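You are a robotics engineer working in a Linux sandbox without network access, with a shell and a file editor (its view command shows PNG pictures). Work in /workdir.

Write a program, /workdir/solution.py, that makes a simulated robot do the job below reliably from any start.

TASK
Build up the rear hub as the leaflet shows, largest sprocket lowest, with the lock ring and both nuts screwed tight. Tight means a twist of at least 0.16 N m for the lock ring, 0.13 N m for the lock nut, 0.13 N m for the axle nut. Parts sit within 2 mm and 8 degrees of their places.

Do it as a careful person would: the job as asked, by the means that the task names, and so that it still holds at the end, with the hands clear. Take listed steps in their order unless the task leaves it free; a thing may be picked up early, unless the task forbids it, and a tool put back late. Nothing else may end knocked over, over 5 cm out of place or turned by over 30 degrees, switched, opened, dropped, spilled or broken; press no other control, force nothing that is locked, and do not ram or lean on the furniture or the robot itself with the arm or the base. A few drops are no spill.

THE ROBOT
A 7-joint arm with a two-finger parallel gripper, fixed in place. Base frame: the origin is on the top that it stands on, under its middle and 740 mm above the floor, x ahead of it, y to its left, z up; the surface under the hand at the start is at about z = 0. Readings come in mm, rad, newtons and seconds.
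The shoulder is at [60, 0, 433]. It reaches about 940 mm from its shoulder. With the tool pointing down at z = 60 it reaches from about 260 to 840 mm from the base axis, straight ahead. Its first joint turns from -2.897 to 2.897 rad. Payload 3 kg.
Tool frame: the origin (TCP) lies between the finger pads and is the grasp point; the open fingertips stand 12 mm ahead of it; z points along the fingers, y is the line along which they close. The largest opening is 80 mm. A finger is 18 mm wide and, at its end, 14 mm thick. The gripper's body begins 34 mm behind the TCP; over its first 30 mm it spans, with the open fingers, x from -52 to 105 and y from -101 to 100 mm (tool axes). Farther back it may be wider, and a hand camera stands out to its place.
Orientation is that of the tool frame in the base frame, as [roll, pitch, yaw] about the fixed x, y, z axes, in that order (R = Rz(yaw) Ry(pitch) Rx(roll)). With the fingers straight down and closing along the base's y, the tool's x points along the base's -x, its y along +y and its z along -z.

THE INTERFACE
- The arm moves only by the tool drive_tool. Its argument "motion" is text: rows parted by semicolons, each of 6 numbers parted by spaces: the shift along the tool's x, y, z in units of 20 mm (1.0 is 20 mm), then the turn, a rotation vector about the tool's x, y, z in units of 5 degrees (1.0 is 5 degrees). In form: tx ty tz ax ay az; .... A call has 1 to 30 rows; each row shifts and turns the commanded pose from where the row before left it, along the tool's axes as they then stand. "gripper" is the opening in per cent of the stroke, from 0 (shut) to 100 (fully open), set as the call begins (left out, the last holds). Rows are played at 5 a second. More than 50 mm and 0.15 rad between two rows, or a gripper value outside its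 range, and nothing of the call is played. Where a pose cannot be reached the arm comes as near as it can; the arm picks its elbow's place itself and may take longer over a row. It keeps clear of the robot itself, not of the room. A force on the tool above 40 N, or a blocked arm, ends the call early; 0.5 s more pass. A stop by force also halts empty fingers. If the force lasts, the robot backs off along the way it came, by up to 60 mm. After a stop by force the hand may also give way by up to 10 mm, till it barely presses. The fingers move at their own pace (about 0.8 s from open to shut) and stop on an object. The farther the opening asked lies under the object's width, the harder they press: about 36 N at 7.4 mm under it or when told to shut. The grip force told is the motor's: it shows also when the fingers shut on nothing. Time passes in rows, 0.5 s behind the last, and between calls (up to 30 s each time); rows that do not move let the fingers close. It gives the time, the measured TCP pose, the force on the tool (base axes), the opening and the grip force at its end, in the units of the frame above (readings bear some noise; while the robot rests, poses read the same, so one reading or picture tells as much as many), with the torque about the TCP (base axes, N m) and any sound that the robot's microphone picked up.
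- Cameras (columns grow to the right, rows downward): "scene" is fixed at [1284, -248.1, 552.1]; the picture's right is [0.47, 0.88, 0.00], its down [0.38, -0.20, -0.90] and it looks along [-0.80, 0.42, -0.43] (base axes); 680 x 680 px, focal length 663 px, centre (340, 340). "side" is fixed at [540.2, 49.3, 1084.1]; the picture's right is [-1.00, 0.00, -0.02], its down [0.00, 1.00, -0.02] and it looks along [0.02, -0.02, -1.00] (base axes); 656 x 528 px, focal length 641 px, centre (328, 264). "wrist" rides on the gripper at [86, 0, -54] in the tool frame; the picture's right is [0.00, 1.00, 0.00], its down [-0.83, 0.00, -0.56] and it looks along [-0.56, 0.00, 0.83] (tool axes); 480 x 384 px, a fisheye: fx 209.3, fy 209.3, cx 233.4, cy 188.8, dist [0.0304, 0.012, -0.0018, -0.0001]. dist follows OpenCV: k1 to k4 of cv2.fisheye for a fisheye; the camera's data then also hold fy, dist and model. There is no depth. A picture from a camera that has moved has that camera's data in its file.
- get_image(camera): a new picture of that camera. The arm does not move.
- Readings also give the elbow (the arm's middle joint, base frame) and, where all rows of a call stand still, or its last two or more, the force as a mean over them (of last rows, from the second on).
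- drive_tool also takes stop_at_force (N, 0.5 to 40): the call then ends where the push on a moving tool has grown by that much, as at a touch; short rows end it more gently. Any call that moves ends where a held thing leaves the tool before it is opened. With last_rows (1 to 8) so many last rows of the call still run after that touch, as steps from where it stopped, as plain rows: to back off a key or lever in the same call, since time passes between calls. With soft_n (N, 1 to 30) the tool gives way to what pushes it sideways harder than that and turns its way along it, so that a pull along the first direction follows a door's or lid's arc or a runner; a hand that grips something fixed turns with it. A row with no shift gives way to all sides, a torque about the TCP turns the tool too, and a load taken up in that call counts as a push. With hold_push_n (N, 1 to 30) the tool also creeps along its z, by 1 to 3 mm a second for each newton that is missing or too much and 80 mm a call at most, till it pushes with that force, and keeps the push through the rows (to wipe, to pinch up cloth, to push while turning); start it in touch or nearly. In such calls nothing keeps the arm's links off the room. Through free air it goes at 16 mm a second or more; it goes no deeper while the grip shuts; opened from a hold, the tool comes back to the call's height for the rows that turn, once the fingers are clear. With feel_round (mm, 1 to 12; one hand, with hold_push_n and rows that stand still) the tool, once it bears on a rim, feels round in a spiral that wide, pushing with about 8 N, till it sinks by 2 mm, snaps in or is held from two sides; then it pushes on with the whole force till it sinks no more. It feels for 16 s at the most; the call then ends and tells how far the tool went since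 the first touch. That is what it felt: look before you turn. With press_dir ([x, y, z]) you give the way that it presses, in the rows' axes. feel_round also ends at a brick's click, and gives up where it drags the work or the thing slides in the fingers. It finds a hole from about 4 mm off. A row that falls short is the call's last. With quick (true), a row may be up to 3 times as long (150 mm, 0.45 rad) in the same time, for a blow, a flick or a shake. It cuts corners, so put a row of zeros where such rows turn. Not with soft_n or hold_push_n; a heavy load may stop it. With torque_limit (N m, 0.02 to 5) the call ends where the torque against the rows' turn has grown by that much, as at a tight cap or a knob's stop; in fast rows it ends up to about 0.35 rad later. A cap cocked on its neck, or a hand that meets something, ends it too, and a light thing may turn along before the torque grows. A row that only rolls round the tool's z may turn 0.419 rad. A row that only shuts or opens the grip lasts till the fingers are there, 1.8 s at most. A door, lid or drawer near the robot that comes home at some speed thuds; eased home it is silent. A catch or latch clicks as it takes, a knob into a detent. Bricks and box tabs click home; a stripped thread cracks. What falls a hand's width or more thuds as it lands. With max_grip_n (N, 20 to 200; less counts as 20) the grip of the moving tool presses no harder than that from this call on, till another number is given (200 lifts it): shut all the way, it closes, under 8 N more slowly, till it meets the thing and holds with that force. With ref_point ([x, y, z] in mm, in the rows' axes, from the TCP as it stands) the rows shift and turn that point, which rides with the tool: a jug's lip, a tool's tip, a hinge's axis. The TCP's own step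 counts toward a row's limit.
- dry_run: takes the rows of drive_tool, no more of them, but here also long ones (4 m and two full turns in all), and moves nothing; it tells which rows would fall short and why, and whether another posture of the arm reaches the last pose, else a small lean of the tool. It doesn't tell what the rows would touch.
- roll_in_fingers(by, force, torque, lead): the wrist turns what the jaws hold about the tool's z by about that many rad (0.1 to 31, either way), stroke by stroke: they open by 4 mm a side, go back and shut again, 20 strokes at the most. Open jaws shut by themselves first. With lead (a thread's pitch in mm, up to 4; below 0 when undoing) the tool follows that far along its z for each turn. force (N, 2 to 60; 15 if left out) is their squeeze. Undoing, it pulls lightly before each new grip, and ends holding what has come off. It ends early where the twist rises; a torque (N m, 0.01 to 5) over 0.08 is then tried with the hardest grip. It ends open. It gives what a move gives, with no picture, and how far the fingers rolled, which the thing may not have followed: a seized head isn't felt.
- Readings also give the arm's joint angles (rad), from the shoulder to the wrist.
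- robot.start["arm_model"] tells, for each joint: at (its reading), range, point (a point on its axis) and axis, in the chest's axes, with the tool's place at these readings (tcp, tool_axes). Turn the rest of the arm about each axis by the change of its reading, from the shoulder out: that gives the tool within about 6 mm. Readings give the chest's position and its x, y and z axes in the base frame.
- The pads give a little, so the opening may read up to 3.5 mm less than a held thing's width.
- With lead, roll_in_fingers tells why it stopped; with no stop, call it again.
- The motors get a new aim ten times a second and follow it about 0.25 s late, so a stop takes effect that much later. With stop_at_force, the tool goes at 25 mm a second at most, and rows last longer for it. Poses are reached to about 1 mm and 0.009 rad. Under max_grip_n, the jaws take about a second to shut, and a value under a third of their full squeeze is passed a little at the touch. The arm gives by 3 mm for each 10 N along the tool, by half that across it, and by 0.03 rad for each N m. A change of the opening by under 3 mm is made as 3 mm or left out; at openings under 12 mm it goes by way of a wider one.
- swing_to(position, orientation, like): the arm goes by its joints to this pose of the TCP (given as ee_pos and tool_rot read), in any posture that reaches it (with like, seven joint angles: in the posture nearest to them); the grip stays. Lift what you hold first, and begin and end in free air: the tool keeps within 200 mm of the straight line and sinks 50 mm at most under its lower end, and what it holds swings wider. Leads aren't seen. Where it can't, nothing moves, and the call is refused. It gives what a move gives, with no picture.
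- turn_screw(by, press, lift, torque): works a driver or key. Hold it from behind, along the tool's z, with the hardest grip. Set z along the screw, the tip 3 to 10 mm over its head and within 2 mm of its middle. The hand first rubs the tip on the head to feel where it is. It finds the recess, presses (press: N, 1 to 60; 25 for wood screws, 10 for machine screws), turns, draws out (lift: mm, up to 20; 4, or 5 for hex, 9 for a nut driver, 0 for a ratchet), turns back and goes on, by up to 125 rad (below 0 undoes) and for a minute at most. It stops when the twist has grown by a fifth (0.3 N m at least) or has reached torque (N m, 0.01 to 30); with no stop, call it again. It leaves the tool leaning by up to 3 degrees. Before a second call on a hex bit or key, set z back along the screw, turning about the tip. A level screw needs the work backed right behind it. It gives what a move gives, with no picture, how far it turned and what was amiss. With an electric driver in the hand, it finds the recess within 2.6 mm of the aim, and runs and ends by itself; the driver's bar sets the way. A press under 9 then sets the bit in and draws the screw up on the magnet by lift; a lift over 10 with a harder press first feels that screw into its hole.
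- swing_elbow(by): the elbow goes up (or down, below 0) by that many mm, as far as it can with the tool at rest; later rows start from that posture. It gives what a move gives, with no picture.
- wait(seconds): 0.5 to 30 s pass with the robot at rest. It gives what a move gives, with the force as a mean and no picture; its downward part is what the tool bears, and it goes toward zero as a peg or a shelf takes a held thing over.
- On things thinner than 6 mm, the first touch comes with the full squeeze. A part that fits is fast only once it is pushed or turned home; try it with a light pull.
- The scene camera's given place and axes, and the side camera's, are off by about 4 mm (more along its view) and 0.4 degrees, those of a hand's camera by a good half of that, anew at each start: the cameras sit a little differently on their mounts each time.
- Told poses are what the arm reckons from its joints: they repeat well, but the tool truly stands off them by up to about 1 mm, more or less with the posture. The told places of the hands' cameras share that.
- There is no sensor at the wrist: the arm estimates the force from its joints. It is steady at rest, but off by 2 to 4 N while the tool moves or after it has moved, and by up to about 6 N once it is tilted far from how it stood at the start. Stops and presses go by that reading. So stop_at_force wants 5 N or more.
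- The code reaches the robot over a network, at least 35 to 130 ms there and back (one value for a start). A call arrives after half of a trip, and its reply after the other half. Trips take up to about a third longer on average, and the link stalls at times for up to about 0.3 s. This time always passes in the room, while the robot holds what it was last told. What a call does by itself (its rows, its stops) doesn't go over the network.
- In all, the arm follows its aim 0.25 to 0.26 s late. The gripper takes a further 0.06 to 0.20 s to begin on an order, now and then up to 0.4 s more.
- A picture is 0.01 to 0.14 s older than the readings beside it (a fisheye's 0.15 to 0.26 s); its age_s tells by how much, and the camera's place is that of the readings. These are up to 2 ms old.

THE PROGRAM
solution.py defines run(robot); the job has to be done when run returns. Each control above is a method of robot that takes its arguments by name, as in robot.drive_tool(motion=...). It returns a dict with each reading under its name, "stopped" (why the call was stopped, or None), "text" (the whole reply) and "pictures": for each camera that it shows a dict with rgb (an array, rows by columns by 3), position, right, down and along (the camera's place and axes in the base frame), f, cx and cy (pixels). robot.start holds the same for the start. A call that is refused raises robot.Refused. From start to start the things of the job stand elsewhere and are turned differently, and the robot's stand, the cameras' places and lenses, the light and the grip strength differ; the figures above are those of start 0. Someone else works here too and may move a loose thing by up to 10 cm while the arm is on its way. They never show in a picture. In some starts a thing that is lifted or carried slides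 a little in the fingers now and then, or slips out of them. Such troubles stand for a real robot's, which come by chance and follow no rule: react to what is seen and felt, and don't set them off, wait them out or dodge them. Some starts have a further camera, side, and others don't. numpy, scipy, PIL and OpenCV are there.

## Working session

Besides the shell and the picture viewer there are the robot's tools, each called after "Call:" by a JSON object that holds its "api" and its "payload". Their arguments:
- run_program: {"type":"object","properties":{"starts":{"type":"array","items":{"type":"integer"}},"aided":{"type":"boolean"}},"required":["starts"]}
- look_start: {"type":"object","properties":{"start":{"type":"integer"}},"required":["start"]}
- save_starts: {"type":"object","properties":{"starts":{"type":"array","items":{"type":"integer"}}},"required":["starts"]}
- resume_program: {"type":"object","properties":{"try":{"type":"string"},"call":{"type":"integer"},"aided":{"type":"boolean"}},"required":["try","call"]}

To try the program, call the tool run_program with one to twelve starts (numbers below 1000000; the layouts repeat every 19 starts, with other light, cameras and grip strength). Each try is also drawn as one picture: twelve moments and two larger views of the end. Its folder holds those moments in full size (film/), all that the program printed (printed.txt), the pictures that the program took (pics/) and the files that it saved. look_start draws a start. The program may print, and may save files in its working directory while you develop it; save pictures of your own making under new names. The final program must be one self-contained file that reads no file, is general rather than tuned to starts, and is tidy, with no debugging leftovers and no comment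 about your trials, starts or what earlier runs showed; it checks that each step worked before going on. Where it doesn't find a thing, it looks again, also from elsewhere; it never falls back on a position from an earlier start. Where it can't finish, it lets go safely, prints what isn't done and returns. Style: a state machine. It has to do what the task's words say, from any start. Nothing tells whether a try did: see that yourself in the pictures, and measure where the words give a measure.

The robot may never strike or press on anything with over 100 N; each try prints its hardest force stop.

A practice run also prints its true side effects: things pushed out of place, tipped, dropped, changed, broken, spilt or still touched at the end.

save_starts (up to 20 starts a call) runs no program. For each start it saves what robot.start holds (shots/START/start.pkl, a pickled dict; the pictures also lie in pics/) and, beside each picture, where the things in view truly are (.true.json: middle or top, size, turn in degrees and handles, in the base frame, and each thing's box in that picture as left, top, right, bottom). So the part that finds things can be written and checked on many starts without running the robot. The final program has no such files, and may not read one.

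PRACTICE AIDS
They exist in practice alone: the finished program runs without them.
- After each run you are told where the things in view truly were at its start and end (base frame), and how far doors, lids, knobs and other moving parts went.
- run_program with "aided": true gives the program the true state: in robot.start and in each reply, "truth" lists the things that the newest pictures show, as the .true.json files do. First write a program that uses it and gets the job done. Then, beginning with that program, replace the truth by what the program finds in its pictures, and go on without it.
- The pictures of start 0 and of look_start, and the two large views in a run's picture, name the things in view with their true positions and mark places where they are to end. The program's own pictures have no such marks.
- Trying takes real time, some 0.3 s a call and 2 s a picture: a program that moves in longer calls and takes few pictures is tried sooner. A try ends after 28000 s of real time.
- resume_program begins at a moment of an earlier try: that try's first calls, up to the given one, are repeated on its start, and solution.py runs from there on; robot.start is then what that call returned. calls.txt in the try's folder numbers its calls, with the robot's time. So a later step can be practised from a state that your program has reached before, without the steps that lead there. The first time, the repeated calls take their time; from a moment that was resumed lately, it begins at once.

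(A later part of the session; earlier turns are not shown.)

```bash
cd /workdir && cat src/22_fit.py src/25_parts.py
```

```text
# ---------------------------------------------------------------- shapes and their edges in pictures

class Solid:
    """A box (three half sizes) or a tube (radius, half height and bore)."""

    def __init__(self, T, half, bore=0.0):
        self.T, self.half, self.bore = T, np.array(half, float), bore
        self.back = inverse(T)

    def placed(self, T):
        return Solid(T @ self.T, self.half, self.bore)

    def distance(self, points):
        local = np.abs(points @ self.back[:3, :3].T.astype(points.dtype) + self.back[:3, 3].astype(points.dtype))
        if len(self.half) == 2:
            local = np.column_stack([np.hypot(local[:, 0], local[:, 1]), local[:, 2]])
        out = local - self.half.astype(points.dtype)
        outside = np.maximum(out, 0)
        return np.sqrt(np.einsum('ij,ij->i', outside, outside)) + np.minimum(out.max(1), 0)

    def hides(self, points, eye, margin=0.0):
        """Whether the solid, grown by the margin, lies between each point and the eye."""
        a = apply(self.back, points)
        d = apply(self.back, eye) - a + 1e-9
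        half = self.half + margin
        slabs = slice(2, 3) if len(half) == 2 else slice(0, 3)
        size = half[-1] if len(half) == 2 else half
        t = np.stack([(-size - a[:, slabs]) / d[:, slabs], (size - a[:, slabs]) / d[:, slabs]])
        low, high = np.maximum(t.min(0).max(1), 0), np.minimum(t.max(0).min(1), 1)
        if len(half) == 3:
            return low < high
        a, d = a[:, :2], d[:, :2]
        nearest = np.clip(-(a * d).sum(1) / (d * d).sum(1), low, high)
        radius = [np.linalg.norm(a + d * s[:, None], axis=1) for s in (nearest, low, high)]
        return (low < high) & (radius[0] < half[0]) & (np.maximum(radius[1], radius[2]) > self.bore - margin)


def tube(radius, low, high, bore=0.0):
    return Solid(pose((0, 0, (low + high) / 2)), (radius, (high - low) / 2), bore)


def box(low, high):
    return Solid(pose(np.add(low, high) / 2), np.subtract(high, low) / 2)


def hidden(points, eye, solids, margin=0.0):
    out = np.zeros(len(points), bool)
    for solid in solids:
        out |= solid.hides(points, eye, margin)
    return out


class Shape:
    """The sharp edges and round walls of a thing, and the solids that fill it."""
    SPACING = 0.7

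    def __init__(self, *solids):
        self.solids = list(solids)
        self.sharp = np.zeros((0, 4, 3))
        self.walls = []

    def _add(self, points, along, face, other_face):
        self.sharp = np.concatenate([self.sharp, np.stack(np.broadcast_arrays(points, along, face, other_face), 1)])

    def lathe(self, *profile):
        """A turned surface: (radius, height) points, with the material to the left of the way."""
        profile = np.array(profile, float)
        normals = unit(np.diff(profile, axis=0) @ [[0, -1], [1, 0]])
        for (r, z), before, after in zip(profile[1:], normals, normals[1:]):
            out = circle(1, 0, int(2 * np.pi * r / self.SPACING))
            self._add(out * r + EZ * z, np.cross(EZ, out), out * before[0] + EZ * before[1], out * after[0] + EZ * after[1])
        self.walls += [(a, b, n) for a, b, n in zip(profile, profile[1:], normals) if n[0] > 0.5]
        return self

    def prism(self, outline, low, high, corners=False):
        """Upright walls on an outline, which runs anticlockwise round the material."""
        start = np.c_[np.asarray(outline, float)[:, :2], np.zeros(len(outline))]
        step = np.roll(start, -1, 0) - start
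        length = np.linalg.norm(step, axis=1)
        ends = np.cumsum(length)
        s = np.arange(self.SPACING / 2, ends[-1], self.SPACING)
        i = np.searchsorted(ends, s)
        along = unit(step)
        out = np.cross(along, EZ)
        points = start[i] + along[i] * (s - ends[i] + length[i])[:, None]
        self._add(points + EZ * high, along[i], out[i], EZ)
        self._add(points + EZ * low, along[i], out[i], -EZ)
        if corners:
            heights = np.arange(low + self.SPACING, high, self.SPACING)[:, None] * EZ
            for corner, face, other_face in zip(start, out, np.roll(out, 1, 0)):
                self._add(corner + heights, EZ, face, other_face)
        return self

    def holes(self, count, ring, radius, low, high, first=0.0):
        for centre in circle(ring, 0, count) @ turn(EZ, first).T:
            self.prism(centre + circle(radius, 0, 24)[::-1], low, high)
        return self

    def edges(self, eye):
        """Points and directions of the edges that face the eye, and which of them are outlines."""
        points, along = self.sharp[:, 0], self.sharp[:, 1]
        facing = (np.einsum('nfk,nk->nf', self.sharp[:, 2:], eye - points) > 0).sum(1)
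        parts = [(points[facing > 0], along[facing > 0], facing[facing > 0] == 1)]
        far, bearing = np.hypot(*eye[:2]) + 1e-9, np.degrees(np.arctan2(eye[1], eye[0]))
        for a, b, n in self.walls:
            cosine = (n[0] * a[0] - n[1] * (eye[2] - a[1])) / (n[0] * far)
            share = np.arange(self.SPACING, np.linalg.norm(b - a), self.SPACING)[:, None] / np.linalg.norm(b - a)
            for side in (-1, 1) if abs(cosine) < 1 else ():
                out = heading(bearing + side * np.degrees(np.arccos(cosine)))
                p, q = out * a[0] + EZ * a[1], out * b[0] + EZ * b[1]
                parts.append((p + share * (q - p), np.tile(unit(q - p), (len(share), 1)), np.ones(len(share), bool)))
        points, along, outline = (np.concatenate(column) for column in zip(*parts))
        seen = ~hidden(points, eye, self.solids, -0.4)
        return points[seen], along[seen], outline[seen]


def hand_solids(opening):
    """What the wrist camera sees of the hand, in the tool frame."""
    solids = [box((-24, -104, -80), (24, 104, -33))]
    for side in (-1, 1):
        for x, y0, y1, z0, z1 in ((9.5, 0, 15, -6, 12.5), (11, 3, 21, -14, -4), (11, 8, 28, -34, -12)):
            y = sorted((side * (opening / 2 + y0), side * (opening / 2 + y1)))
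            solids.append(box((-x, y[0], z0), (x, y[1], z1)))
    return solids


class Sight:
    """A shape in a picture; place(x) is its pose for the parameters x."""

    def __init__(self, picture, shape, place, blockers=()):
        self.picture, self.shape, self.place = picture, shape, place
        self.blockers = list(blockers)
        if picture.tool is not None:
            self.blockers += [solid.placed(picture.tool) for solid in hand_solids(picture.opening)]

    def samples(self, x, most):
        """Visible edge points (shape frame), their pixels and the edges' normals there."""
        T, picture = self.place(x), self.picture
        points, along, outline = self.shape.edges(apply(np.linalg.inv(T), picture.eye))
        world = apply(T, points)
        pixels = picture.project(world)
        along = picture.project(apply(T, points + along * Shape.SPACING)) - pixels
        length = np.linalg.norm(along, axis=1) * picture.holds(pixels)
        pitch = max(1.5, length.sum() / most)
        keep = np.flatnonzero(np.diff(np.cumsum(length) // pitch, prepend=0) > 0)
        keep = keep[~hidden(world[keep], picture.eye, self.blockers, 0.8)]
        return points[keep], pixels[keep], unit(along[keep]) @ [[0, 1], [-1, 0]], outline[keep]

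    def measure(self, x, spread, reach, most):
        """How each edge point moves with the parameters, and the edges found across it."""
        points, pixels, normals, outline = self.samples(x, most)
        moves = [self.picture.project(apply(self.place(x + 0.01 * step), points)) - pixels for step in np.diag(spread)]
        slope = np.einsum('pnk,nk->np', moves, normals) / 0.01
        offsets, strength = self.picture.edges_across(pixels, normals, reach)
        return slope, offsets, strength, np.where(outline, 1.0, 0.6)


class Fit:
    """The parameters at which the sights' edges lie best on the pictures' edges.

    x are the parameters, error their uncertainty, score the share of the edges that was found and
    support the number of edge points that was found."""

    def __init__(self, sights, spread, x=None, search=1500, rounds=3, most=700):
        self.sights, self.spread, self.most = sights, np.array(spread, float), most
        self.prior = np.zeros(len(spread)) if x is None else np.array(x, float)
        self.x = self.prior.copy()
        self.score, self.support, self.error = 0.0, 0.0, self.spread
        if search:
            self._search(search)
        for width in (1.3, 0.9, 0.7, 0.7)[-rounds - 1:]:
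            found = self._measure(4)
            if len(found[0]) < 8:
                return
            self.x = self.x + self._climb(found, np.zeros(len(spread)), [width] * 4) * self.spread
        slope, offsets, strength, weight = self._measure(3)
        near = (strength * np.exp(-0.5 * (offsets / 0.7) ** 2)).max(1) * weight
        self.support, self.score = near.sum(), near.sum() / max(weight.sum(), 8)
        self.error = self.spread * np.sqrt(np.diag(np.linalg.inv(self._normal_matrix(slope, near))))

    def _measure(self, reach):
        found = [sight.measure(self.x, self.spread, reach, self.most) for sight in self.sights]
        return [np.concatenate(column) for column in zip(*found)]

    def _normal_matrix(self, slope, weight):
        return slope.T @ (slope * weight[:, None]) + np.eye(len(self.x))

    def _climb(self, found, step, widths):
        slope, offsets, strength, weight = found
        rows = np.arange(len(slope))
        for width in widths:
            near = strength * np.exp(-0.5 * ((offsets - (slope @ step)[:, None]) / width) ** 2)
            best = near.argmax(1)
            w = near[rows, best] * weight
            pull = slope.T @ (w * offsets[rows, best]) - (self.x - self.prior) / self.spread
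            step = np.linalg.solve(self._normal_matrix(slope, w), pull)
        return step

    def _search(self, count):
        slope = self._measure(2)[0]
        if len(slope) < 8:
            return
        swing = np.percentile(np.linalg.norm(slope, axis=1), 80)
        found = self._measure(int(np.clip(2.5 * swing + 2, 4, 24)))
        slope, offsets, strength, weight = (column[::1 + len(slope) // 300] for column in found)

        def merit(steps, width):
            misses = (offsets - (steps @ slope.T)[..., None]).astype(np.float32) / width
            return (strength * np.maximum(1 - misses * misses / 4, 0)).max(2) @ weight / weight.sum() - 0.004 * (steps ** 2).sum(1)

        steps = RNG.normal(0, 1, (count, len(self.x))) * RNG.uniform(0, 1, (count, 1)) ** 0.3
        width = float(np.clip(swing / 4, 0.9, 1.8))
        steps = steps[np.argsort(-merit(steps, width))[:12]]
        steps = np.array([self._climb(found, step, np.linspace(width, 0.8, 6)) for step in steps])
        self.x = self.x + steps[np.argmax(merit(steps, 0.7))] * self.spread


# ---------------------------------------------------------------- the kit

BOARD_TOP, RIM, COLLAR, TIP = 8.8, 160.4, 168.5, 210.2
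SPLINE = 40.0
STANDING = turn(EX, 90) @ turn(EZ, 5)


def rectangle(x, y):
    return [(-x, -y), (x, -y), (x, y), (-x, y)]


def repeated(count, angles, radii):
    """An outline made of the same few polar points, count times round."""
    around = (np.arange(count)[:, None] * 360.0 / count + angles).ravel()
    return heading(around) * np.tile(radii, count)[:, None]


def ring_shape(bore, *outside):
    """A turned ring: its bore and the (radius, height) points of its outside, from the bottom up."""
    low, high = outside[0][1], outside[-1][1]
    solids = [tube(min(a[0], b[0]), a[1], b[1], bore) for a, b in zip(outside, outside[1:]) if b[1] > a[1]]
    middle = (bore, (low + high) / 2)
    return Shape(*solids).lathe(middle, (bore, low), *outside, (bore, high), middle)


def nut_shape(height):
    shape = Shape(tube(8.5, -height / 2, height / 2, 5.2))
    return shape.prism(circle(9.85, 0, 6), -height / 2, height / 2, True).prism(circle(5.3)[::-1], -height / 2, height / 2)


def sprocket_shape(teeth):
    pitch = 6.35 / np.sin(np.pi / teeth)
    phase = np.array([-0.4, -0.3, -0.2, -0.12, -0.04, 0.04, 0.12, 0.2, 0.3, 0.4, 0.5])
    rise = np.interp(np.abs(phase), [0.04, 0.12, 0.2, 0.3, 0.4, 0.5], [2.0, 0.9, -0.9, -2.8, -3.7, -3.9])
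    shape = Shape().prism(repeated(teeth, phase * 360 / teeth, pitch + rise), -0.9, 0.9)
    shape.prism(repeated(9, [9, 9, 20, 31, 31, 40], [16.4, 17.6, 17.6, 17.6, 16.4, 16.4])[::-1], -0.9, 0.9)
    if teeth > 18:
        shape.holes(9, pitch - 13.9, 4.8, -0.9, 0.9, 20)
    elif teeth == 18:
        shape.holes(9, 25.1, 2.7, -0.9, 0.9, 20)
    return shape, pitch + 1.6


def hub_shape():
    shape = Shape(box((-55, -42, 9), (55, 42, 36)), box((-25.5, -15, 36), (25.5, 15, 52)), tube(13, 52, 120),
                  tube(28.5, 68.5, 71), tube(28.5, 119, 121), tube(22, 121, 126.5), tube(16.2, 126, RIM, 15.1),
                  tube(15.1, 126, 152), tube(8.4, 152, COLLAR), tube(4.7, COLLAR, TIP))
    shape.prism(rectangle(54.6, 41.5), 9.5, 35.7, True).prism(rectangle(25.5, 15), 37, 52, True)
    shape.lathe((0, 70.4), (28.4, 70.4), (28.4, 70.6), (0, 70.6)).holes(18, 25, 1.1, 70.9, 71)
    shape.lathe((0, 120.3), (28.4, 120.3), (28.4, 120.5), (0, 120.5)).holes(18, 25, 1.1, 120.7, 120.8)
    shape.lathe((16.1, RIM - 1), (16.1, RIM), (15.1, RIM), (15.1, 155)).lathe((17.1, 130), (17.1, 158))
    shape.lathe((8.4, 153), (8.4, COLLAR), (0, COLLAR)).lathe((4.6, COLLAR + 1), (4.6, TIP - 2))
    return shape.lathe((4.0, TIP - 1), (4.0, TIP - 0.3), (0, TIP - 0.3))


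class Part:
    """One part of the kit: its seat is the height of its origin on the finished hub."""

    def __init__(self, name, kind, shape, radius, seat, home=None, below=0.9, above=None, **facts):
        self.name, self.kind, self.shape, self.radius, self.seat, self.home = name, kind, shape, radius, seat, home
        self.below, self.above = below, below if above is None else above
        self.solids = shape.solids or [tube(radius, -self.below, self.above, 16.4)]
        self.teeth, self.colour, self.twist = facts.get('teeth'), facts.get('colour'), facts.get('twist')
        self.pose = None


def kit():
    """The parts in the leaflet's order; home is the pose of a part's holder on the board."""
    guard = Shape().prism(circle(62, 0, 120), -1, 1).prism(circle(17.6, 0, 60)[::-1], -1, 1).holes(12, 44, 5.4, -1, 1)
    parts = [Part('spoke guard', 'plate', guard, 62, 128.0, pose((-175, 95, 71), STANDING), 1.0)]
    slots = ((28, -205, 45), (24, -140, -2), (21, -225, -42), (18, -130, -78), (16, -225, -110), (14, -130, -145), (12, -215, -160))
    for i, (teeth, x, y) in enumerate(slots):
        shape, radius = sprocket_shape(teeth)
        parts.append(Part('%d tooth sprocket' % teeth, 'plate' if radius > 39 else 'cog', shape, radius, 129.9 + 4.95 * i,
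                          pose((x, y, 9 + radius), STANDING), teeth=teeth))
        if i < 6:
            parts.append(Part('spacer %d' % (i + 1), 'spacer', ring_shape(17.7, (20.4, -1.5), (20.4, 1.5)), 20.5,
                              132.4 + 4.95 * i, pose((110 + 75 * (i % 3), 78 - 75 * (i // 3), 26.5)), 1.5))
    lock_ring = ring_shape(11.6, (14.7, -8.7), (14.7, -3.3), (19.8, -3.3), (19.8, 3.3))
    seal = ring_shape(5.3, (13.9, -2.4), (13.9, 2.4), (9.9, 5.5))
    return parts + [
        Part('lock ring', 'ring', lock_ring, 20.0, 163.8, None, 8.7, 3.3, colour='gold', twist=0.16),
        Part('dust seal', 'ring', seal, 14.0, 170.9, None, 2.4, 5.5, colour='black'),
        Part('axle sleeve', 'ring', ring_shape(5.5, (8.35, -5.5), (8.35, 5.5)), 8.4, 182.0, None, 5.5, colour='silver'),
        Part('lock nut', 'nut', nut_shape(6), 8.5, 190.5, None, 3.0, colour='black', twist=0.13),
        Part('washer', 'ring', ring_shape(5.3, (10.5, -1), (10.5, 1)), 10.5, 194.5, pose((185, -140, 21)), 1.0, colour='silver'),
        Part('axle nut', 'nut', nut_shape(8), 8.5, 199.5, None, 4.0, colour='silver', twist=0.13)]


def furniture(parts):
    """The solids that stand fast with the board, in its frame."""
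    solids = [box((-300, -180, 0), (300, 120, BOARD_TOP)), box((-2000, 560, -500), (2000, 760, 1500)),
              box((-230, -15, -170), (230, 115, 170)).placed(pose((240, 240, 135), turn(EX, -28)))]
    for part in parts:
        if part.home is not None:
            foot = pose(part.home[:3, 3] * (1, 1, 0))
            if part.kind == 'spacer':
                solids.append(box((-8, -19, 0), (8, 19, 25)).placed(foot))
            elif part.kind == 'ring':
                solids.append(tube(7, 0, 20).placed(foot))
            else:
                half = max(25, 0.55 * part.radius)
                solids += [box((-half, y, 0), (half, y + 5.5, 25)).placed(foot) for y in (-7, 1.5)]
    return solids
```

```bash
cd /workdir && cat src/27_find.py src/30_arm.py src/40_motion.py src/50_grips.py
```

```text
# ---------------------------------------------------------------- finding things

def nudge(x):
    """A small change of pose: shifts in mm, then turns in degrees, about x, y and z."""
    return pose(x[:3], rotmat(np.radians(x[3:6])))


def tints(rgb):
    """How much redder than green, and how much greener than blue, each pixel is (-1 to 1)."""
    r, g, b = np.moveaxis(np.asarray(rgb, np.float32) + 6, -1, 0)
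    return (r - g) / (r + g), (g - b) / (g + b)


def top_view(picture, points):
    """The picture's colours at a grid of points, and where it shows them."""
    pixels = picture.project(points)
    shown = picture.holds(pixels) & ((points - picture.eye) @ picture.T[:3, 2] > 0)
    return picture.sample(picture.rgb, np.where(shown[..., None], pixels, 0)), shown


def disc_filter(image, radius, hole=0.0):
    span = np.arange(-int(radius) - 1, int(radius) + 2)
    r = np.hypot(*np.meshgrid(span, span))
    kernel = np.clip(radius - r + 0.5, 0, 1) * (np.clip(r - hole + 0.5, 0, 1) if hole else 1)
    return cv2.filter2D(image.astype(np.float32), -1, (kernel / kernel.sum()).astype(np.float32))


def find_board(picture, parts):
    """(score, pose) of the board, from the six red spacers and the hub's blue block."""
    cell = 3.0
    grid = np.stack(np.meshgrid(np.arange(-500, 1100, cell), np.arange(-1000, 1000, cell), [27.0]), -1)[:, :, 0]
    rgb, shown = top_view(picture, grid)
    rg, gb = tints(rgb)
    red = np.clip(rg - gb, -0.1, 0.35) * shown
    ring = disc_filter(red, 22 / cell, 16 / cell) - np.maximum(disc_filter(red, 11 / cell), disc_filter(red, 36 / cell, 29 / cell))
    ring = ndimage.maximum_filter(np.clip(ring / 0.15, 0, 1), 3)
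    blue = disc_filter(np.clip((-rg - 2 * gb) / 0.15, 0, 1) * (gb < 0.02) * shown, 45 / cell)
    spots = np.array([part.home[:3, 3] for part in parts if part.kind == 'spacer'])
    rows, columns = np.nonzero(blue > 0.1)
    best = (0.0, None)
    for yaw in np.arange(0, 360, 1.5) if len(rows) else ():
        steps = np.round(spots @ turn(EZ, yaw).T / cell).astype(int)
        score = 3 * blue[rows, columns] + sum(ring[(rows + dy) % len(ring), (columns + dx) % ring.shape[1]] for dx, dy, _ in steps)
        i = score.argmax()
        if score[i] > best[0]:
            best = (score[i], pose(grid[rows[i], columns[i]] * (1, 1, 0), turn(EZ, yaw)))
    return best

# ---------------------------------------------------------------- the arm's model

LINKS = [(0, 0, 0), (0, 0, -1), (0, 316, 1), (82.5, 0, 1), (-82.5, 384, -1), (0, 0, 1), (88, 0, 1)]
JOINT_SIGN = np.array([1, 1, 1, -1, 1, -1, 1.0])
JOINT_ZERO = np.array([0, 0, 0, 0, 0, np.pi, np.pi / 4])
FLANGE_TO_TOOL = pose((0, 0, 207), turn(EZ, 135))
LINK_BALLS = {
    2: [(0, 0, -200, 62), (0, 0, -130, 62), (0, 0, -60, 62), (82, 60, 0, 60), (82, 20, 0, 60)],
    3: [(0, 0, 20, 60), (0, 0, 60, 60), (-82, 95, 0, 60), (-82, 55, 0, 60)],
    4: [(0, 35, 0, 55), (0, 60, 0, 55), (0, 84, 0, 54), (0, 0, -230, 58), (0, 35, -190, 54),
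        (0, 70, -145, 42), (0, 85, -105, 40), (0, 92, -60, 42)],
    5: [(0, 0, 9, 55), (45, 10, 0, 52), (88, 38, 0, 50), (88, 0, 0, 50), (88, -22, 0, 50)],
}


def hand_balls(opening):
    """Balls (x, y, z, radius) in the tool frame that fill the hand at this opening."""
    balls = [(0, y, -55, 21) for y in np.linspace(-80, 80, 15)]
    balls += [(0, y, -82, 29) for y in np.linspace(-72, 72, 9)]
    balls += [(x, y, -39, 5) for x in (-15, 0, 15) for y in np.linspace(-95, 95, 23)]
    balls += [(x, y, z, 8) for x in (-44, -32) for y in (-10, 0, 10) for z in (-55, -65, -75)]
    balls += [(92, 0, -64, 25), (66, 0, -78, 11), (48, 0, -85, 11), (0, 0, -130, 47), (0, 65, -115, 22)]
    balls += [(x, y, -135, 25) for x in (-15, 15) for y in (-45, -68)]
    finger = [(x, y, z, 2) for x in (-7, -3.5, 0, 3.5, 7) for y in (2, 7, 12) for z in (10, 5.5, 1, -3)]
    finger += [(x, y, z, 5) for x in (-5, 5) for y, z in ((10, -7), (15, -14), (20, -21), (20, -29))]
    balls += [(x, side * (y + opening / 2), z, r) for side in (-1, 1) for x, y, z, r in finger]
    return np.array(balls, float)


class Kinematics:
    """Forward and inverse kinematics for batches of postures."""

    def __init__(self, start):
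        self.shoulder = np.array(start['arm_model']['point'][0], float) + start['chest position']
        self.low, self.high = np.array(start['arm_model']['range'], float).T

    def frames(self, Q):
        Q = np.atleast_2d(Q) * JOINT_SIGN + JOINT_ZERO
        T, out = pose(self.shoulder), []
        for (a, d, twist), q in zip(LINKS, Q.T):
            c, s, flat = np.cos(q), np.sin(q), float(twist == 0)
            A = np.zeros((len(Q), 4, 4))
            A[:, 0, 0], A[:, 0, 1], A[:, 0, 3] = c, -s, a
            A[:, 1, 0], A[:, 1, 1], A[:, 1, 2], A[:, 1, 3] = s * flat, c * flat, -twist, -d * twist
            A[:, 2, 0], A[:, 2, 1], A[:, 2, 2], A[:, 2, 3] = s * twist, c * twist, flat, d * flat
            A[:, 3, 3] = 1
            T = T @ A
            out.append(T)
        return np.stack(out + [T @ FLANGE_TO_TOOL], 1)

    def tool(self, q):
        return self.frames(q)[0, -1]

    def _error_and_jacobian(self, Q, T):
        F = self.frames(Q)
        tip = F[:, 7]
        spin = rotvec(T[..., :3, :3] @ tip[:, :3, :3].transpose(0, 2, 1))
        error = np.hstack([(T[..., :3, 3] - tip[:, :3, 3]) / 400, spin])
        z = F[:, :7, :3, 2] * JOINT_SIGN[:, None]
        arm = (tip[:, None, :3, 3] - F[:, :7, :3, 3]) / 400
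        return error, np.concatenate([np.cross(z, arm), z], 2).transpose(0, 2, 1)

    def solve(self, Q, T, rounds, damping=1e-5):
        """Least joint motion from Q to the tool pose T, and which postures got there."""
        for _ in range(rounds):
            error, J = self._error_and_jacobian(Q, T)
            JT = J.transpose(0, 2, 1)
            step = (JT @ np.linalg.solve(J @ JT + damping * np.eye(6), error[..., None]))[..., 0]
            step *= np.minimum(1, 0.5 / np.maximum(np.abs(step).max(1, keepdims=True), 1e-9))
            Q = np.clip(Q + step, self.low, self.high)
        return Q, np.abs(self._error_and_jacobian(Q, T)[0]).max(1) < 3e-3

    def postures(self, T, near=None, count=48):
        """Many elbow-up postures that reach T."""
        to = T[:3, 3] - 207 * T[:3, 2] - self.shoulder
        Q = RNG.uniform([-1, -0.5, -1.4, 1.3, -2.4, 0, self.low[6]], [1, 1, 1.4, 2.8, 2.4, 1.8, self.high[6]], (count, 7))
        Q[:, 0] = np.clip(np.arctan2(to[1], to[0]) + 0.5 * Q[:, 0] - 0.6 * Q[:, 2], self.low[0], self.high[0])
        if near is not None:
            Q[:6] = near + RNG.normal(0, 0.2, (6, 7)) * (np.arange(6) > 0)[:, None]
        Q, ok = self.solve(Q, T, 22, 2e-3)
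        return Q[ok & (np.abs(Q[:, 2]) < 1.9)]

    def follow(self, Q, poses):
        """The postures that the arm takes up along straight lines through the poses."""
        path, ok = [Q], np.ones(len(Q), bool)
        for A, B in zip(poses, poses[1:]):
            far, angle = gap(A, B)
            count = int(max(far / 25, angle / 0.15)) + 1
            for i in range(count):
                Q, there = self.solve(Q, between(A, B, (i + 1) / count), 2)
                ok &= there & (np.abs(Q - path[-1]).max(1) < 0.45)
                path.append(Q)
        return np.stack(path, 1), ok

    def slack(self, Q):
        """The least distance (rad) of any joint from its limits."""
        return np.minimum(Q - self.low, self.high - Q).min(-1)

    def dexterity(self, Q):
        """The Jacobian's least singular value: small where the arm is stretched out."""
        return np.linalg.svd(self._error_and_jacobian(Q, np.eye(4))[1], compute_uv=False)[:, -1]


class Room:
    """What the robot may not touch: named lists of solids in the base frame."""

    def __init__(self, kin):
        self.kin = kin
        self.things = {
            'table': [box((-3000, -3000, -1000), (3000, 3000, 0))],
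            'stand': [box((-203, -142, -2), (153, 222, 102))],
            'column': [tube(80, 100, 500).placed(pose(kin.shoulder * (1, 1, 0)))],
        }

    def solids(self, skip=()):
        return [solid for name, solids in self.things.items() if name not in skip for solid in solids]

    def distance(self, points, skip=()):
        """Signed distance of each point from the nearest solid; beyond 120 mm it is not exact."""
        flat = points.reshape(-1, 3).astype(np.float32)
        best = np.full(len(flat), 1e3, np.float32)
        low, high = flat.min(0), flat.max(0)
        for solid in self.solids(skip):
            centre = solid.T[:3, 3]
            if np.linalg.norm(centre - np.clip(centre, low, high)) < np.linalg.norm(solid.half) + 120:
                np.minimum(best, solid.distance(flat), out=best)
        return best.reshape(points.shape[:-1])

    def hand_clearance(self, T, balls, skip=()):
        """Clearance of balls that ride on the tool, for each of the tool poses T."""
        T = np.asarray(T).reshape(-1, 4, 4)
        points = balls[:, :3] @ T[:, :3, :3].transpose(0, 2, 1) + T[:, None, :3, 3]
        return (self.distance(points, skip) - balls[:, 3]).min(1)

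    def escape(self, T, balls):
        """The nearest pose in the open from which a straight line leads to T."""
        here = self.hand_clearance(T, balls)[0]
        best, best_merit = T, min(here, 26)
        ways = [EZ, -T[:3, 2], EZ - T[:3, 2]] + [heading(a) + 0.6 * EZ for a in range(0, 360, 45)]
        steps = np.arange(6, 130, 8)
        for way in unit(ways) if here < 24 else ():
            clear = self.hand_clearance([shifted(T, way * step) for step in steps], balls)
            merit = np.where(np.cumprod(clear > min(here - 0.5, 8)), np.minimum(clear, 28) - 0.04 * steps, -np.inf)
            if merit.max() > best_merit:
                best, best_merit = shifted(T, way * steps[merit.argmax()]), merit.max()
        return best

    def arm_clearance(self, Q):
        """Clearance of the arm's links from the room, and of the hand's camera from the forearm."""
        F = self.kin.frames(Q)
        best = np.full(len(F), 1e3)
        for link, balls in LINK_BALLS.items():
            balls = np.array(balls, float)
            points = balls[:, :3] @ F[:, link, :3, :3].transpose(0, 2, 1) + F[:, link, None, :3, 3]
            skip = ('column',) if link < 4 else ()
            best = np.minimum(best, (self.distance(points, skip) - balls[:, 3]).min(1))
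            if link == 4:
                for x, y in ((92, 0), (0, 80), (0, -80)):
                    corner = F[:, 7, :3, :] @ (x, y, -70, 1)
                    apart = np.linalg.norm(points - corner[:, None], axis=2) - balls[:, 3] - 25
                    best = np.minimum(best, apart.min(1) + 10)
        return best

    def best_posture(self, poses, near=None, count=48):
        """(merit, postures along the way) of the best start for straight moves through the poses."""
        Q = self.kin.postures(poses[0], near, count)
        if not len(Q):
            return -np.inf, None
        paths, ok = self.kin.follow(Q, poses)
        paths = paths[ok]
        if not len(paths):
            return -np.inf, None
        flat = paths.reshape(-1, 7)
        clear = self.arm_clearance(flat).reshape(paths.shape[:2]).min(1)
        slack = self.kin.slack(paths).min(1)
        nimble = self.kin.dexterity(flat).reshape(paths.shape[:2]).min(1)
        merit = np.minimum(clear, 35) / 35 + np.minimum(slack, 0.35) / 0.35 + np.minimum(nimble, 0.2) / 0.2
        merit -= 0.1 * np.abs(paths[:, 0, 2])
        if near is not None:
            merit -= 0.06 * np.abs(paths[:, 0] - near).sum(1)
        merit[(clear < 8) | (slack < 0.05) | (nimble < 0.04)] = -np.inf
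        best = int(np.argmax(merit))
        return merit[best], paths[best]

    def _leg_is_free(self, a, b, balls, margins):
        count = int(np.abs(b - a).max() / 0.05) + 2
        Q = np.linspace(a, b, count)
        clear = np.minimum(self.arm_clearance(Q), self.hand_clearance(self.kin.frames(Q)[:, 7], balls))
        need = np.minimum(25, np.minimum(*[m + 60 * np.abs(Q - q).max(1) for q, m in margins]))
        return bool((clear > need).all())

    def _levelled(self, way):
        """The same way in short legs, with the tool's x axis kept level."""
        out = [way[0]]
        for a, b in zip(way, way[1:]):
            for q in np.linspace(a, b, int(np.abs(b - a).max() / 0.8) + 2)[1:]:
                T = self.kin.tool(q)
                x = unit(T[:3, 0] * (1, 1, 0))
                R = rotmat(np.cross(T[:3, 0], x)) @ T[:3, :3]
                out.append(self.kin.solve(q[None], pose(T[:3, 3], R), 8, 1e-3)[0][0])
        return out[:-1] + [way[-1]]

    def _stays_level(self, way):
        Q = np.concatenate([np.linspace(a, b, 5) for a, b in zip(way, way[1:])])
        slope = np.abs(self.kin.frames(Q)[:, 7, 2, 0])
        return slope.max() < max(0.15, slope[0], slope[-1]) + 0.05

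    def route(self, a, b, balls, level=False):
        """Postures from a to b between which straight joint moves are free."""
        margins = [(q, min(self.arm_clearance(q)[0], self.hand_clearance(self.kin.tool(q), balls)[0]) - 3) for q in (a, b)]

        def raised(q, by):
            return self.kin.solve(q[None], shifted(self.kin.tool(q), by * EZ), 8, 1e-2)[0][0]

        def detours():
            yield []
            for by in (80, 160, 260):
                up_a, up_middle, up_b = (raised(q, by) for q in (a, (a + b) / 2, b))
                yield from ([up_middle], [up_a], [up_b], [up_a, up_b], [up_a, raised(up_middle, by / 2), up_b])
            for _ in range(120):
                yield [np.clip(raised(q, RNG.uniform(40, 250)) + RNG.normal(0, 0.3, 7), self.kin.low + 0.05, self.kin.high - 0.05)
                       for q in (a, b)]

        for via in detours():
            way = [a] + via + [b]
            if level and not self._stays_level(way):
                way = self._levelled(way)
                if not self._stays_level(way):
                    continue
            if all(self._leg_is_free(p, q, balls, margins) for p, q in zip(way, way[1:])):
                return way[1:]
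        raise Trouble('no free way for the arm')


# ---------------------------------------------------------------- motion

class Arm:
    """Moves the hand, keeping track of its commanded pose (aim) and its measured one (T)."""

    def __init__(self, robot):
        self.robot = robot
        self.kin = Kinematics(robot.start)
        self.room = Room(self.kin)
        self._note(robot.start)
        self.aim = self.T
        self.load, self.level = np.zeros((0, 4)), False
        self.told_mount = inverse(self.T) @ camera_pose(robot.start['pictures']['wrist'])
        self.mount = self.told_mount

    def _note(self, reply):
        self.reply = reply
        self.T = pose(reply['ee_pos'], Rotation.from_euler('xyz', reply['tool_rot']).as_matrix())
        self.q = np.array(reply['joint angles'], float)
        self.opening = float(reply['opening'])
        return reply

    def balls(self, opening=None):
        return np.vstack([hand_balls(self.opening if opening is None else opening), self.load])

    def look(self, camera='wrist'):
        self.seen = self.robot.get_image(camera=camera)
        picture = Picture(self.seen['pictures'][camera])
        if camera == 'wrist':
            picture.tool = picture.T @ inverse(self.told_mount)
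            picture.T = picture.tool @ self.mount
        picture.opening = self.opening
        return picture

    def drive(self, *poses, step=45.0, spin=0.14, rest=0, opening=None, **options):
        """Go along straight lines through the poses; tells whether the way was cut short."""
        way = [self.aim]
        for T in poses:
            start = way[-1]
            far, angle = gap(start, T)
            count = int(max(far / step, angle / spin)) + 1
            way += [between(start, T, (i + 1) / count) for i in range(count)]
        way += [way[-1]] * rest
        if opening is not None:
            options['gripper'] = float(np.clip(opening / 0.8, 0, 100))
        for first in range(0, len(way) - 1, 30):
            part = way[first:first + 31]
            steps = [inverse(a) @ b for a, b in zip(part, part[1:])]
            rows = [np.r_[D[:3, 3] / 20, np.degrees(rotvec(D[:3, :3])) / 5] for D in steps]
            reply = self._note(self.robot.drive_tool(
                motion='; '.join(' '.join('%.5f' % v for v in row) for row in rows), **options))
            self.aim = part[-1]
            if reply['stopped']:
                self._resume_from(part, reply['stopped'])
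                return True
        return False

    def _resume_from(self, way, why):
        if 'measured one' in why:
            self.aim = self.T
            return
        fine = [between(a, b, s) for a, b in zip(way, way[1:]) for s in np.linspace(0, 1, 21)]
        self.aim = min(fine, key=lambda T: np.dot(gap(T, self.T), (1, 100)))

    def move(self, *poses, **options):
        """Drive through free air."""
        if self.drive(*poses, **options):
            raise Trouble('the arm was stopped: ' + self.reply['stopped'])

    def settle(self, T, within=0.2, run_up=5 * EZ):
        """Come down to T, and again with the error taken out: the joints' friction repeats itself."""
        aim = T
        for _ in range(4):
            self.move(shifted(aim, run_up), shifted(aim, run_up / 2), aim, rest=1)
            note('settle', self.T[:3, 3] - T[:3, 3], np.degrees(gap(self.T, T)[1]))
            if np.linalg.norm(np.cross(self.T[:3, 3] - T[:3, 3], unit(run_up))) < within:
                break
            aim = T @ inverse(self.T) @ aim

    def grip(self, opening, **options):
        self.drive(rest=2, opening=opening, **options)

    def _straight_is_free(self, poses):
        way = [self.aim] + list(poses)
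        path, ok = self.kin.follow(self.q[None], way)
        path = path[0]
        if not ok[0] or self.kin.slack(path[1:]).min() < 0.15 or self.kin.dexterity(path[1:]).min() < 0.08:
            return False
        if self.room.arm_clearance(path[1:]).min() < 15 or abs(path[-1, 2]) > 1.5:
            return False
        count = int(np.dot(gap(*way[:2]), (1 / 8, 20))) + 2
        leg = np.array([between(*way[:2], s) for s in np.linspace(0, 1, count)])
        if self.level and np.abs(leg[:, 2, 0]).max() > max(0.15, *np.abs(leg[[0, -1], 2, 0])) + 0.05:
            return False
        clear = self.room.hand_clearance(leg, self.balls())
        ramp = 2.0 * np.arange(count)
        return bool((clear > np.minimum(20, np.minimum(clear[0] - 1 + ramp, clear[-1] - 1 + ramp[::-1]))).all())

    def _swing(self, q, T):
        route = self.room.route(self.q, q, self.balls(), self.level)
        start = self.q
        for goal in route:
            count = int(np.abs(goal - start).max() / 1.2) + 1
            for i in range(count):
                like = start + (goal - start) * (i + 1) / count
                P = T if goal is q and i == count - 1 else self.kin.tool(like)
                reply = self._note(self.robot.swing_to(
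                    position=P[:3, 3].tolist(), orientation=Rotation.from_matrix(P[:3, :3]).as_euler('xyz').tolist(),
                    like=like.tolist()))
                self.aim = self.T if reply['stopped'] else P
                if reply['stopped']:
                    raise Trouble('the arm was stopped: ' + reply['stopped'])
            start = goal

    def go(self, poses):
        """Get to the first pose in a posture from which the others can be reached in straight lines."""
        if self._straight_is_free(poses):
            return self.move(poses[0], rest=1)
        balls = self.balls()
        out = self.room.escape(self.aim, balls)
        if out is not self.aim and self.kin.follow(self.q[None], [self.aim, out])[1][0]:
            self.move(out)
        way = [self.room.escape(poses[0], balls)] + list(poses)
        if self._straight_is_free(way):
            return self.move(*way[:2], rest=1)
        for attempt in range(5):
            lead = way if attempt < 3 else way[1:]
            _, path = self.room.best_posture(lead, self.q)
            if path is None:
                continue
            try:
                self._swing(path[0], lead[0])
            except self.robot.Refused:
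                self.drive(shifted(self.aim, 50 * EZ))
                continue
            return self.move(poses[0], rest=1)
        raise Trouble('the arm finds no way to its goal')

    def choose(self, options, enough=2.6):
        """Of (cost, poses, anything) the one that suits the arm best."""
        best, best_merit = None, -np.inf
        for option in sorted(options, key=lambda option: option[0]):
            if 3.0 - option[0] < best_merit:
                break
            merit = self.room.best_posture(option[1], self.q, 24)[0] - option[0]
            if merit > best_merit:
                best, best_merit = option, merit
            if merit + option[0] > enough:
                break
        if best is None:
            raise Trouble('out of reach')
        return best

    def view(self, target, eyes):
        """Take a wrist picture of the target from the first of the eye points that suits."""
        options, balls = [], self.balls()
        for rank, eye in enumerate(eyes):
            for roll, pitch in itertools.product(range(0, 360, 30), (0, 15, 30)):
                camera = pose(eye, axes(target - eye, EX) @ turn(EZ, roll) @ turn(EX, -pitch))
                T = camera @ inverse(self.mount)
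                lean = angle_between(T[:3, 2], -EZ)
                if self.room.hand_clearance(T, balls)[0] > 12:
                    options.append((0.3 * rank + 0.3 * gap(T, self.aim)[1] + lean / 200, [T]))
        self.go(self.choose(options, 2.3)[1])
        return self.look()


# ---------------------------------------------------------------- grips, as poses of the tool in a part's frame

def face_grip(part, around, flip):
    """The pads pinch a plate's two faces near its rim."""
    out, depth = heading(around), min(18.0, part.radius - 30)
    return pose(out * (part.radius - depth + 12), np.column_stack([np.cross(out, flip * EZ), flip * EZ, -out]))


def rim_grip(around, lean, reach):
    """The pads close across a diameter; the hand leans from the axis towards `around`, camera uppermost,
    and the fingertips reach this far under the part's origin."""
    out, s, c = heading(around), np.sin(np.radians(lean)), np.cos(np.radians(lean))
    R = axes(-c * EZ - s * out, s * EZ - c * out)
    slant = max(abs(s), 1e-6)
    wide, long = min(18, reach / slant), min(17, reach / c)
    x = (wide + (reach - long * c) / slant) / 2 - 9
    z = 12 - (long + (reach - wide * slant) / c) / 2
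    return pose(-R @ (x * np.sign(s), 0, z), R)


def bearing(v):
    return float(np.degrees(np.arctan2(v[1], v[0])))


def load_balls(part, held):
    """Balls in the tool frame that fill a held part."""
    size = max(part.below, part.above) + 3
    points = np.vstack([circle(r, 0, int(r) + 4) for r in np.arange(part.radius - 2, 4, -14)])
    return np.c_[apply(held, points), np.full(len(points), size)]
```

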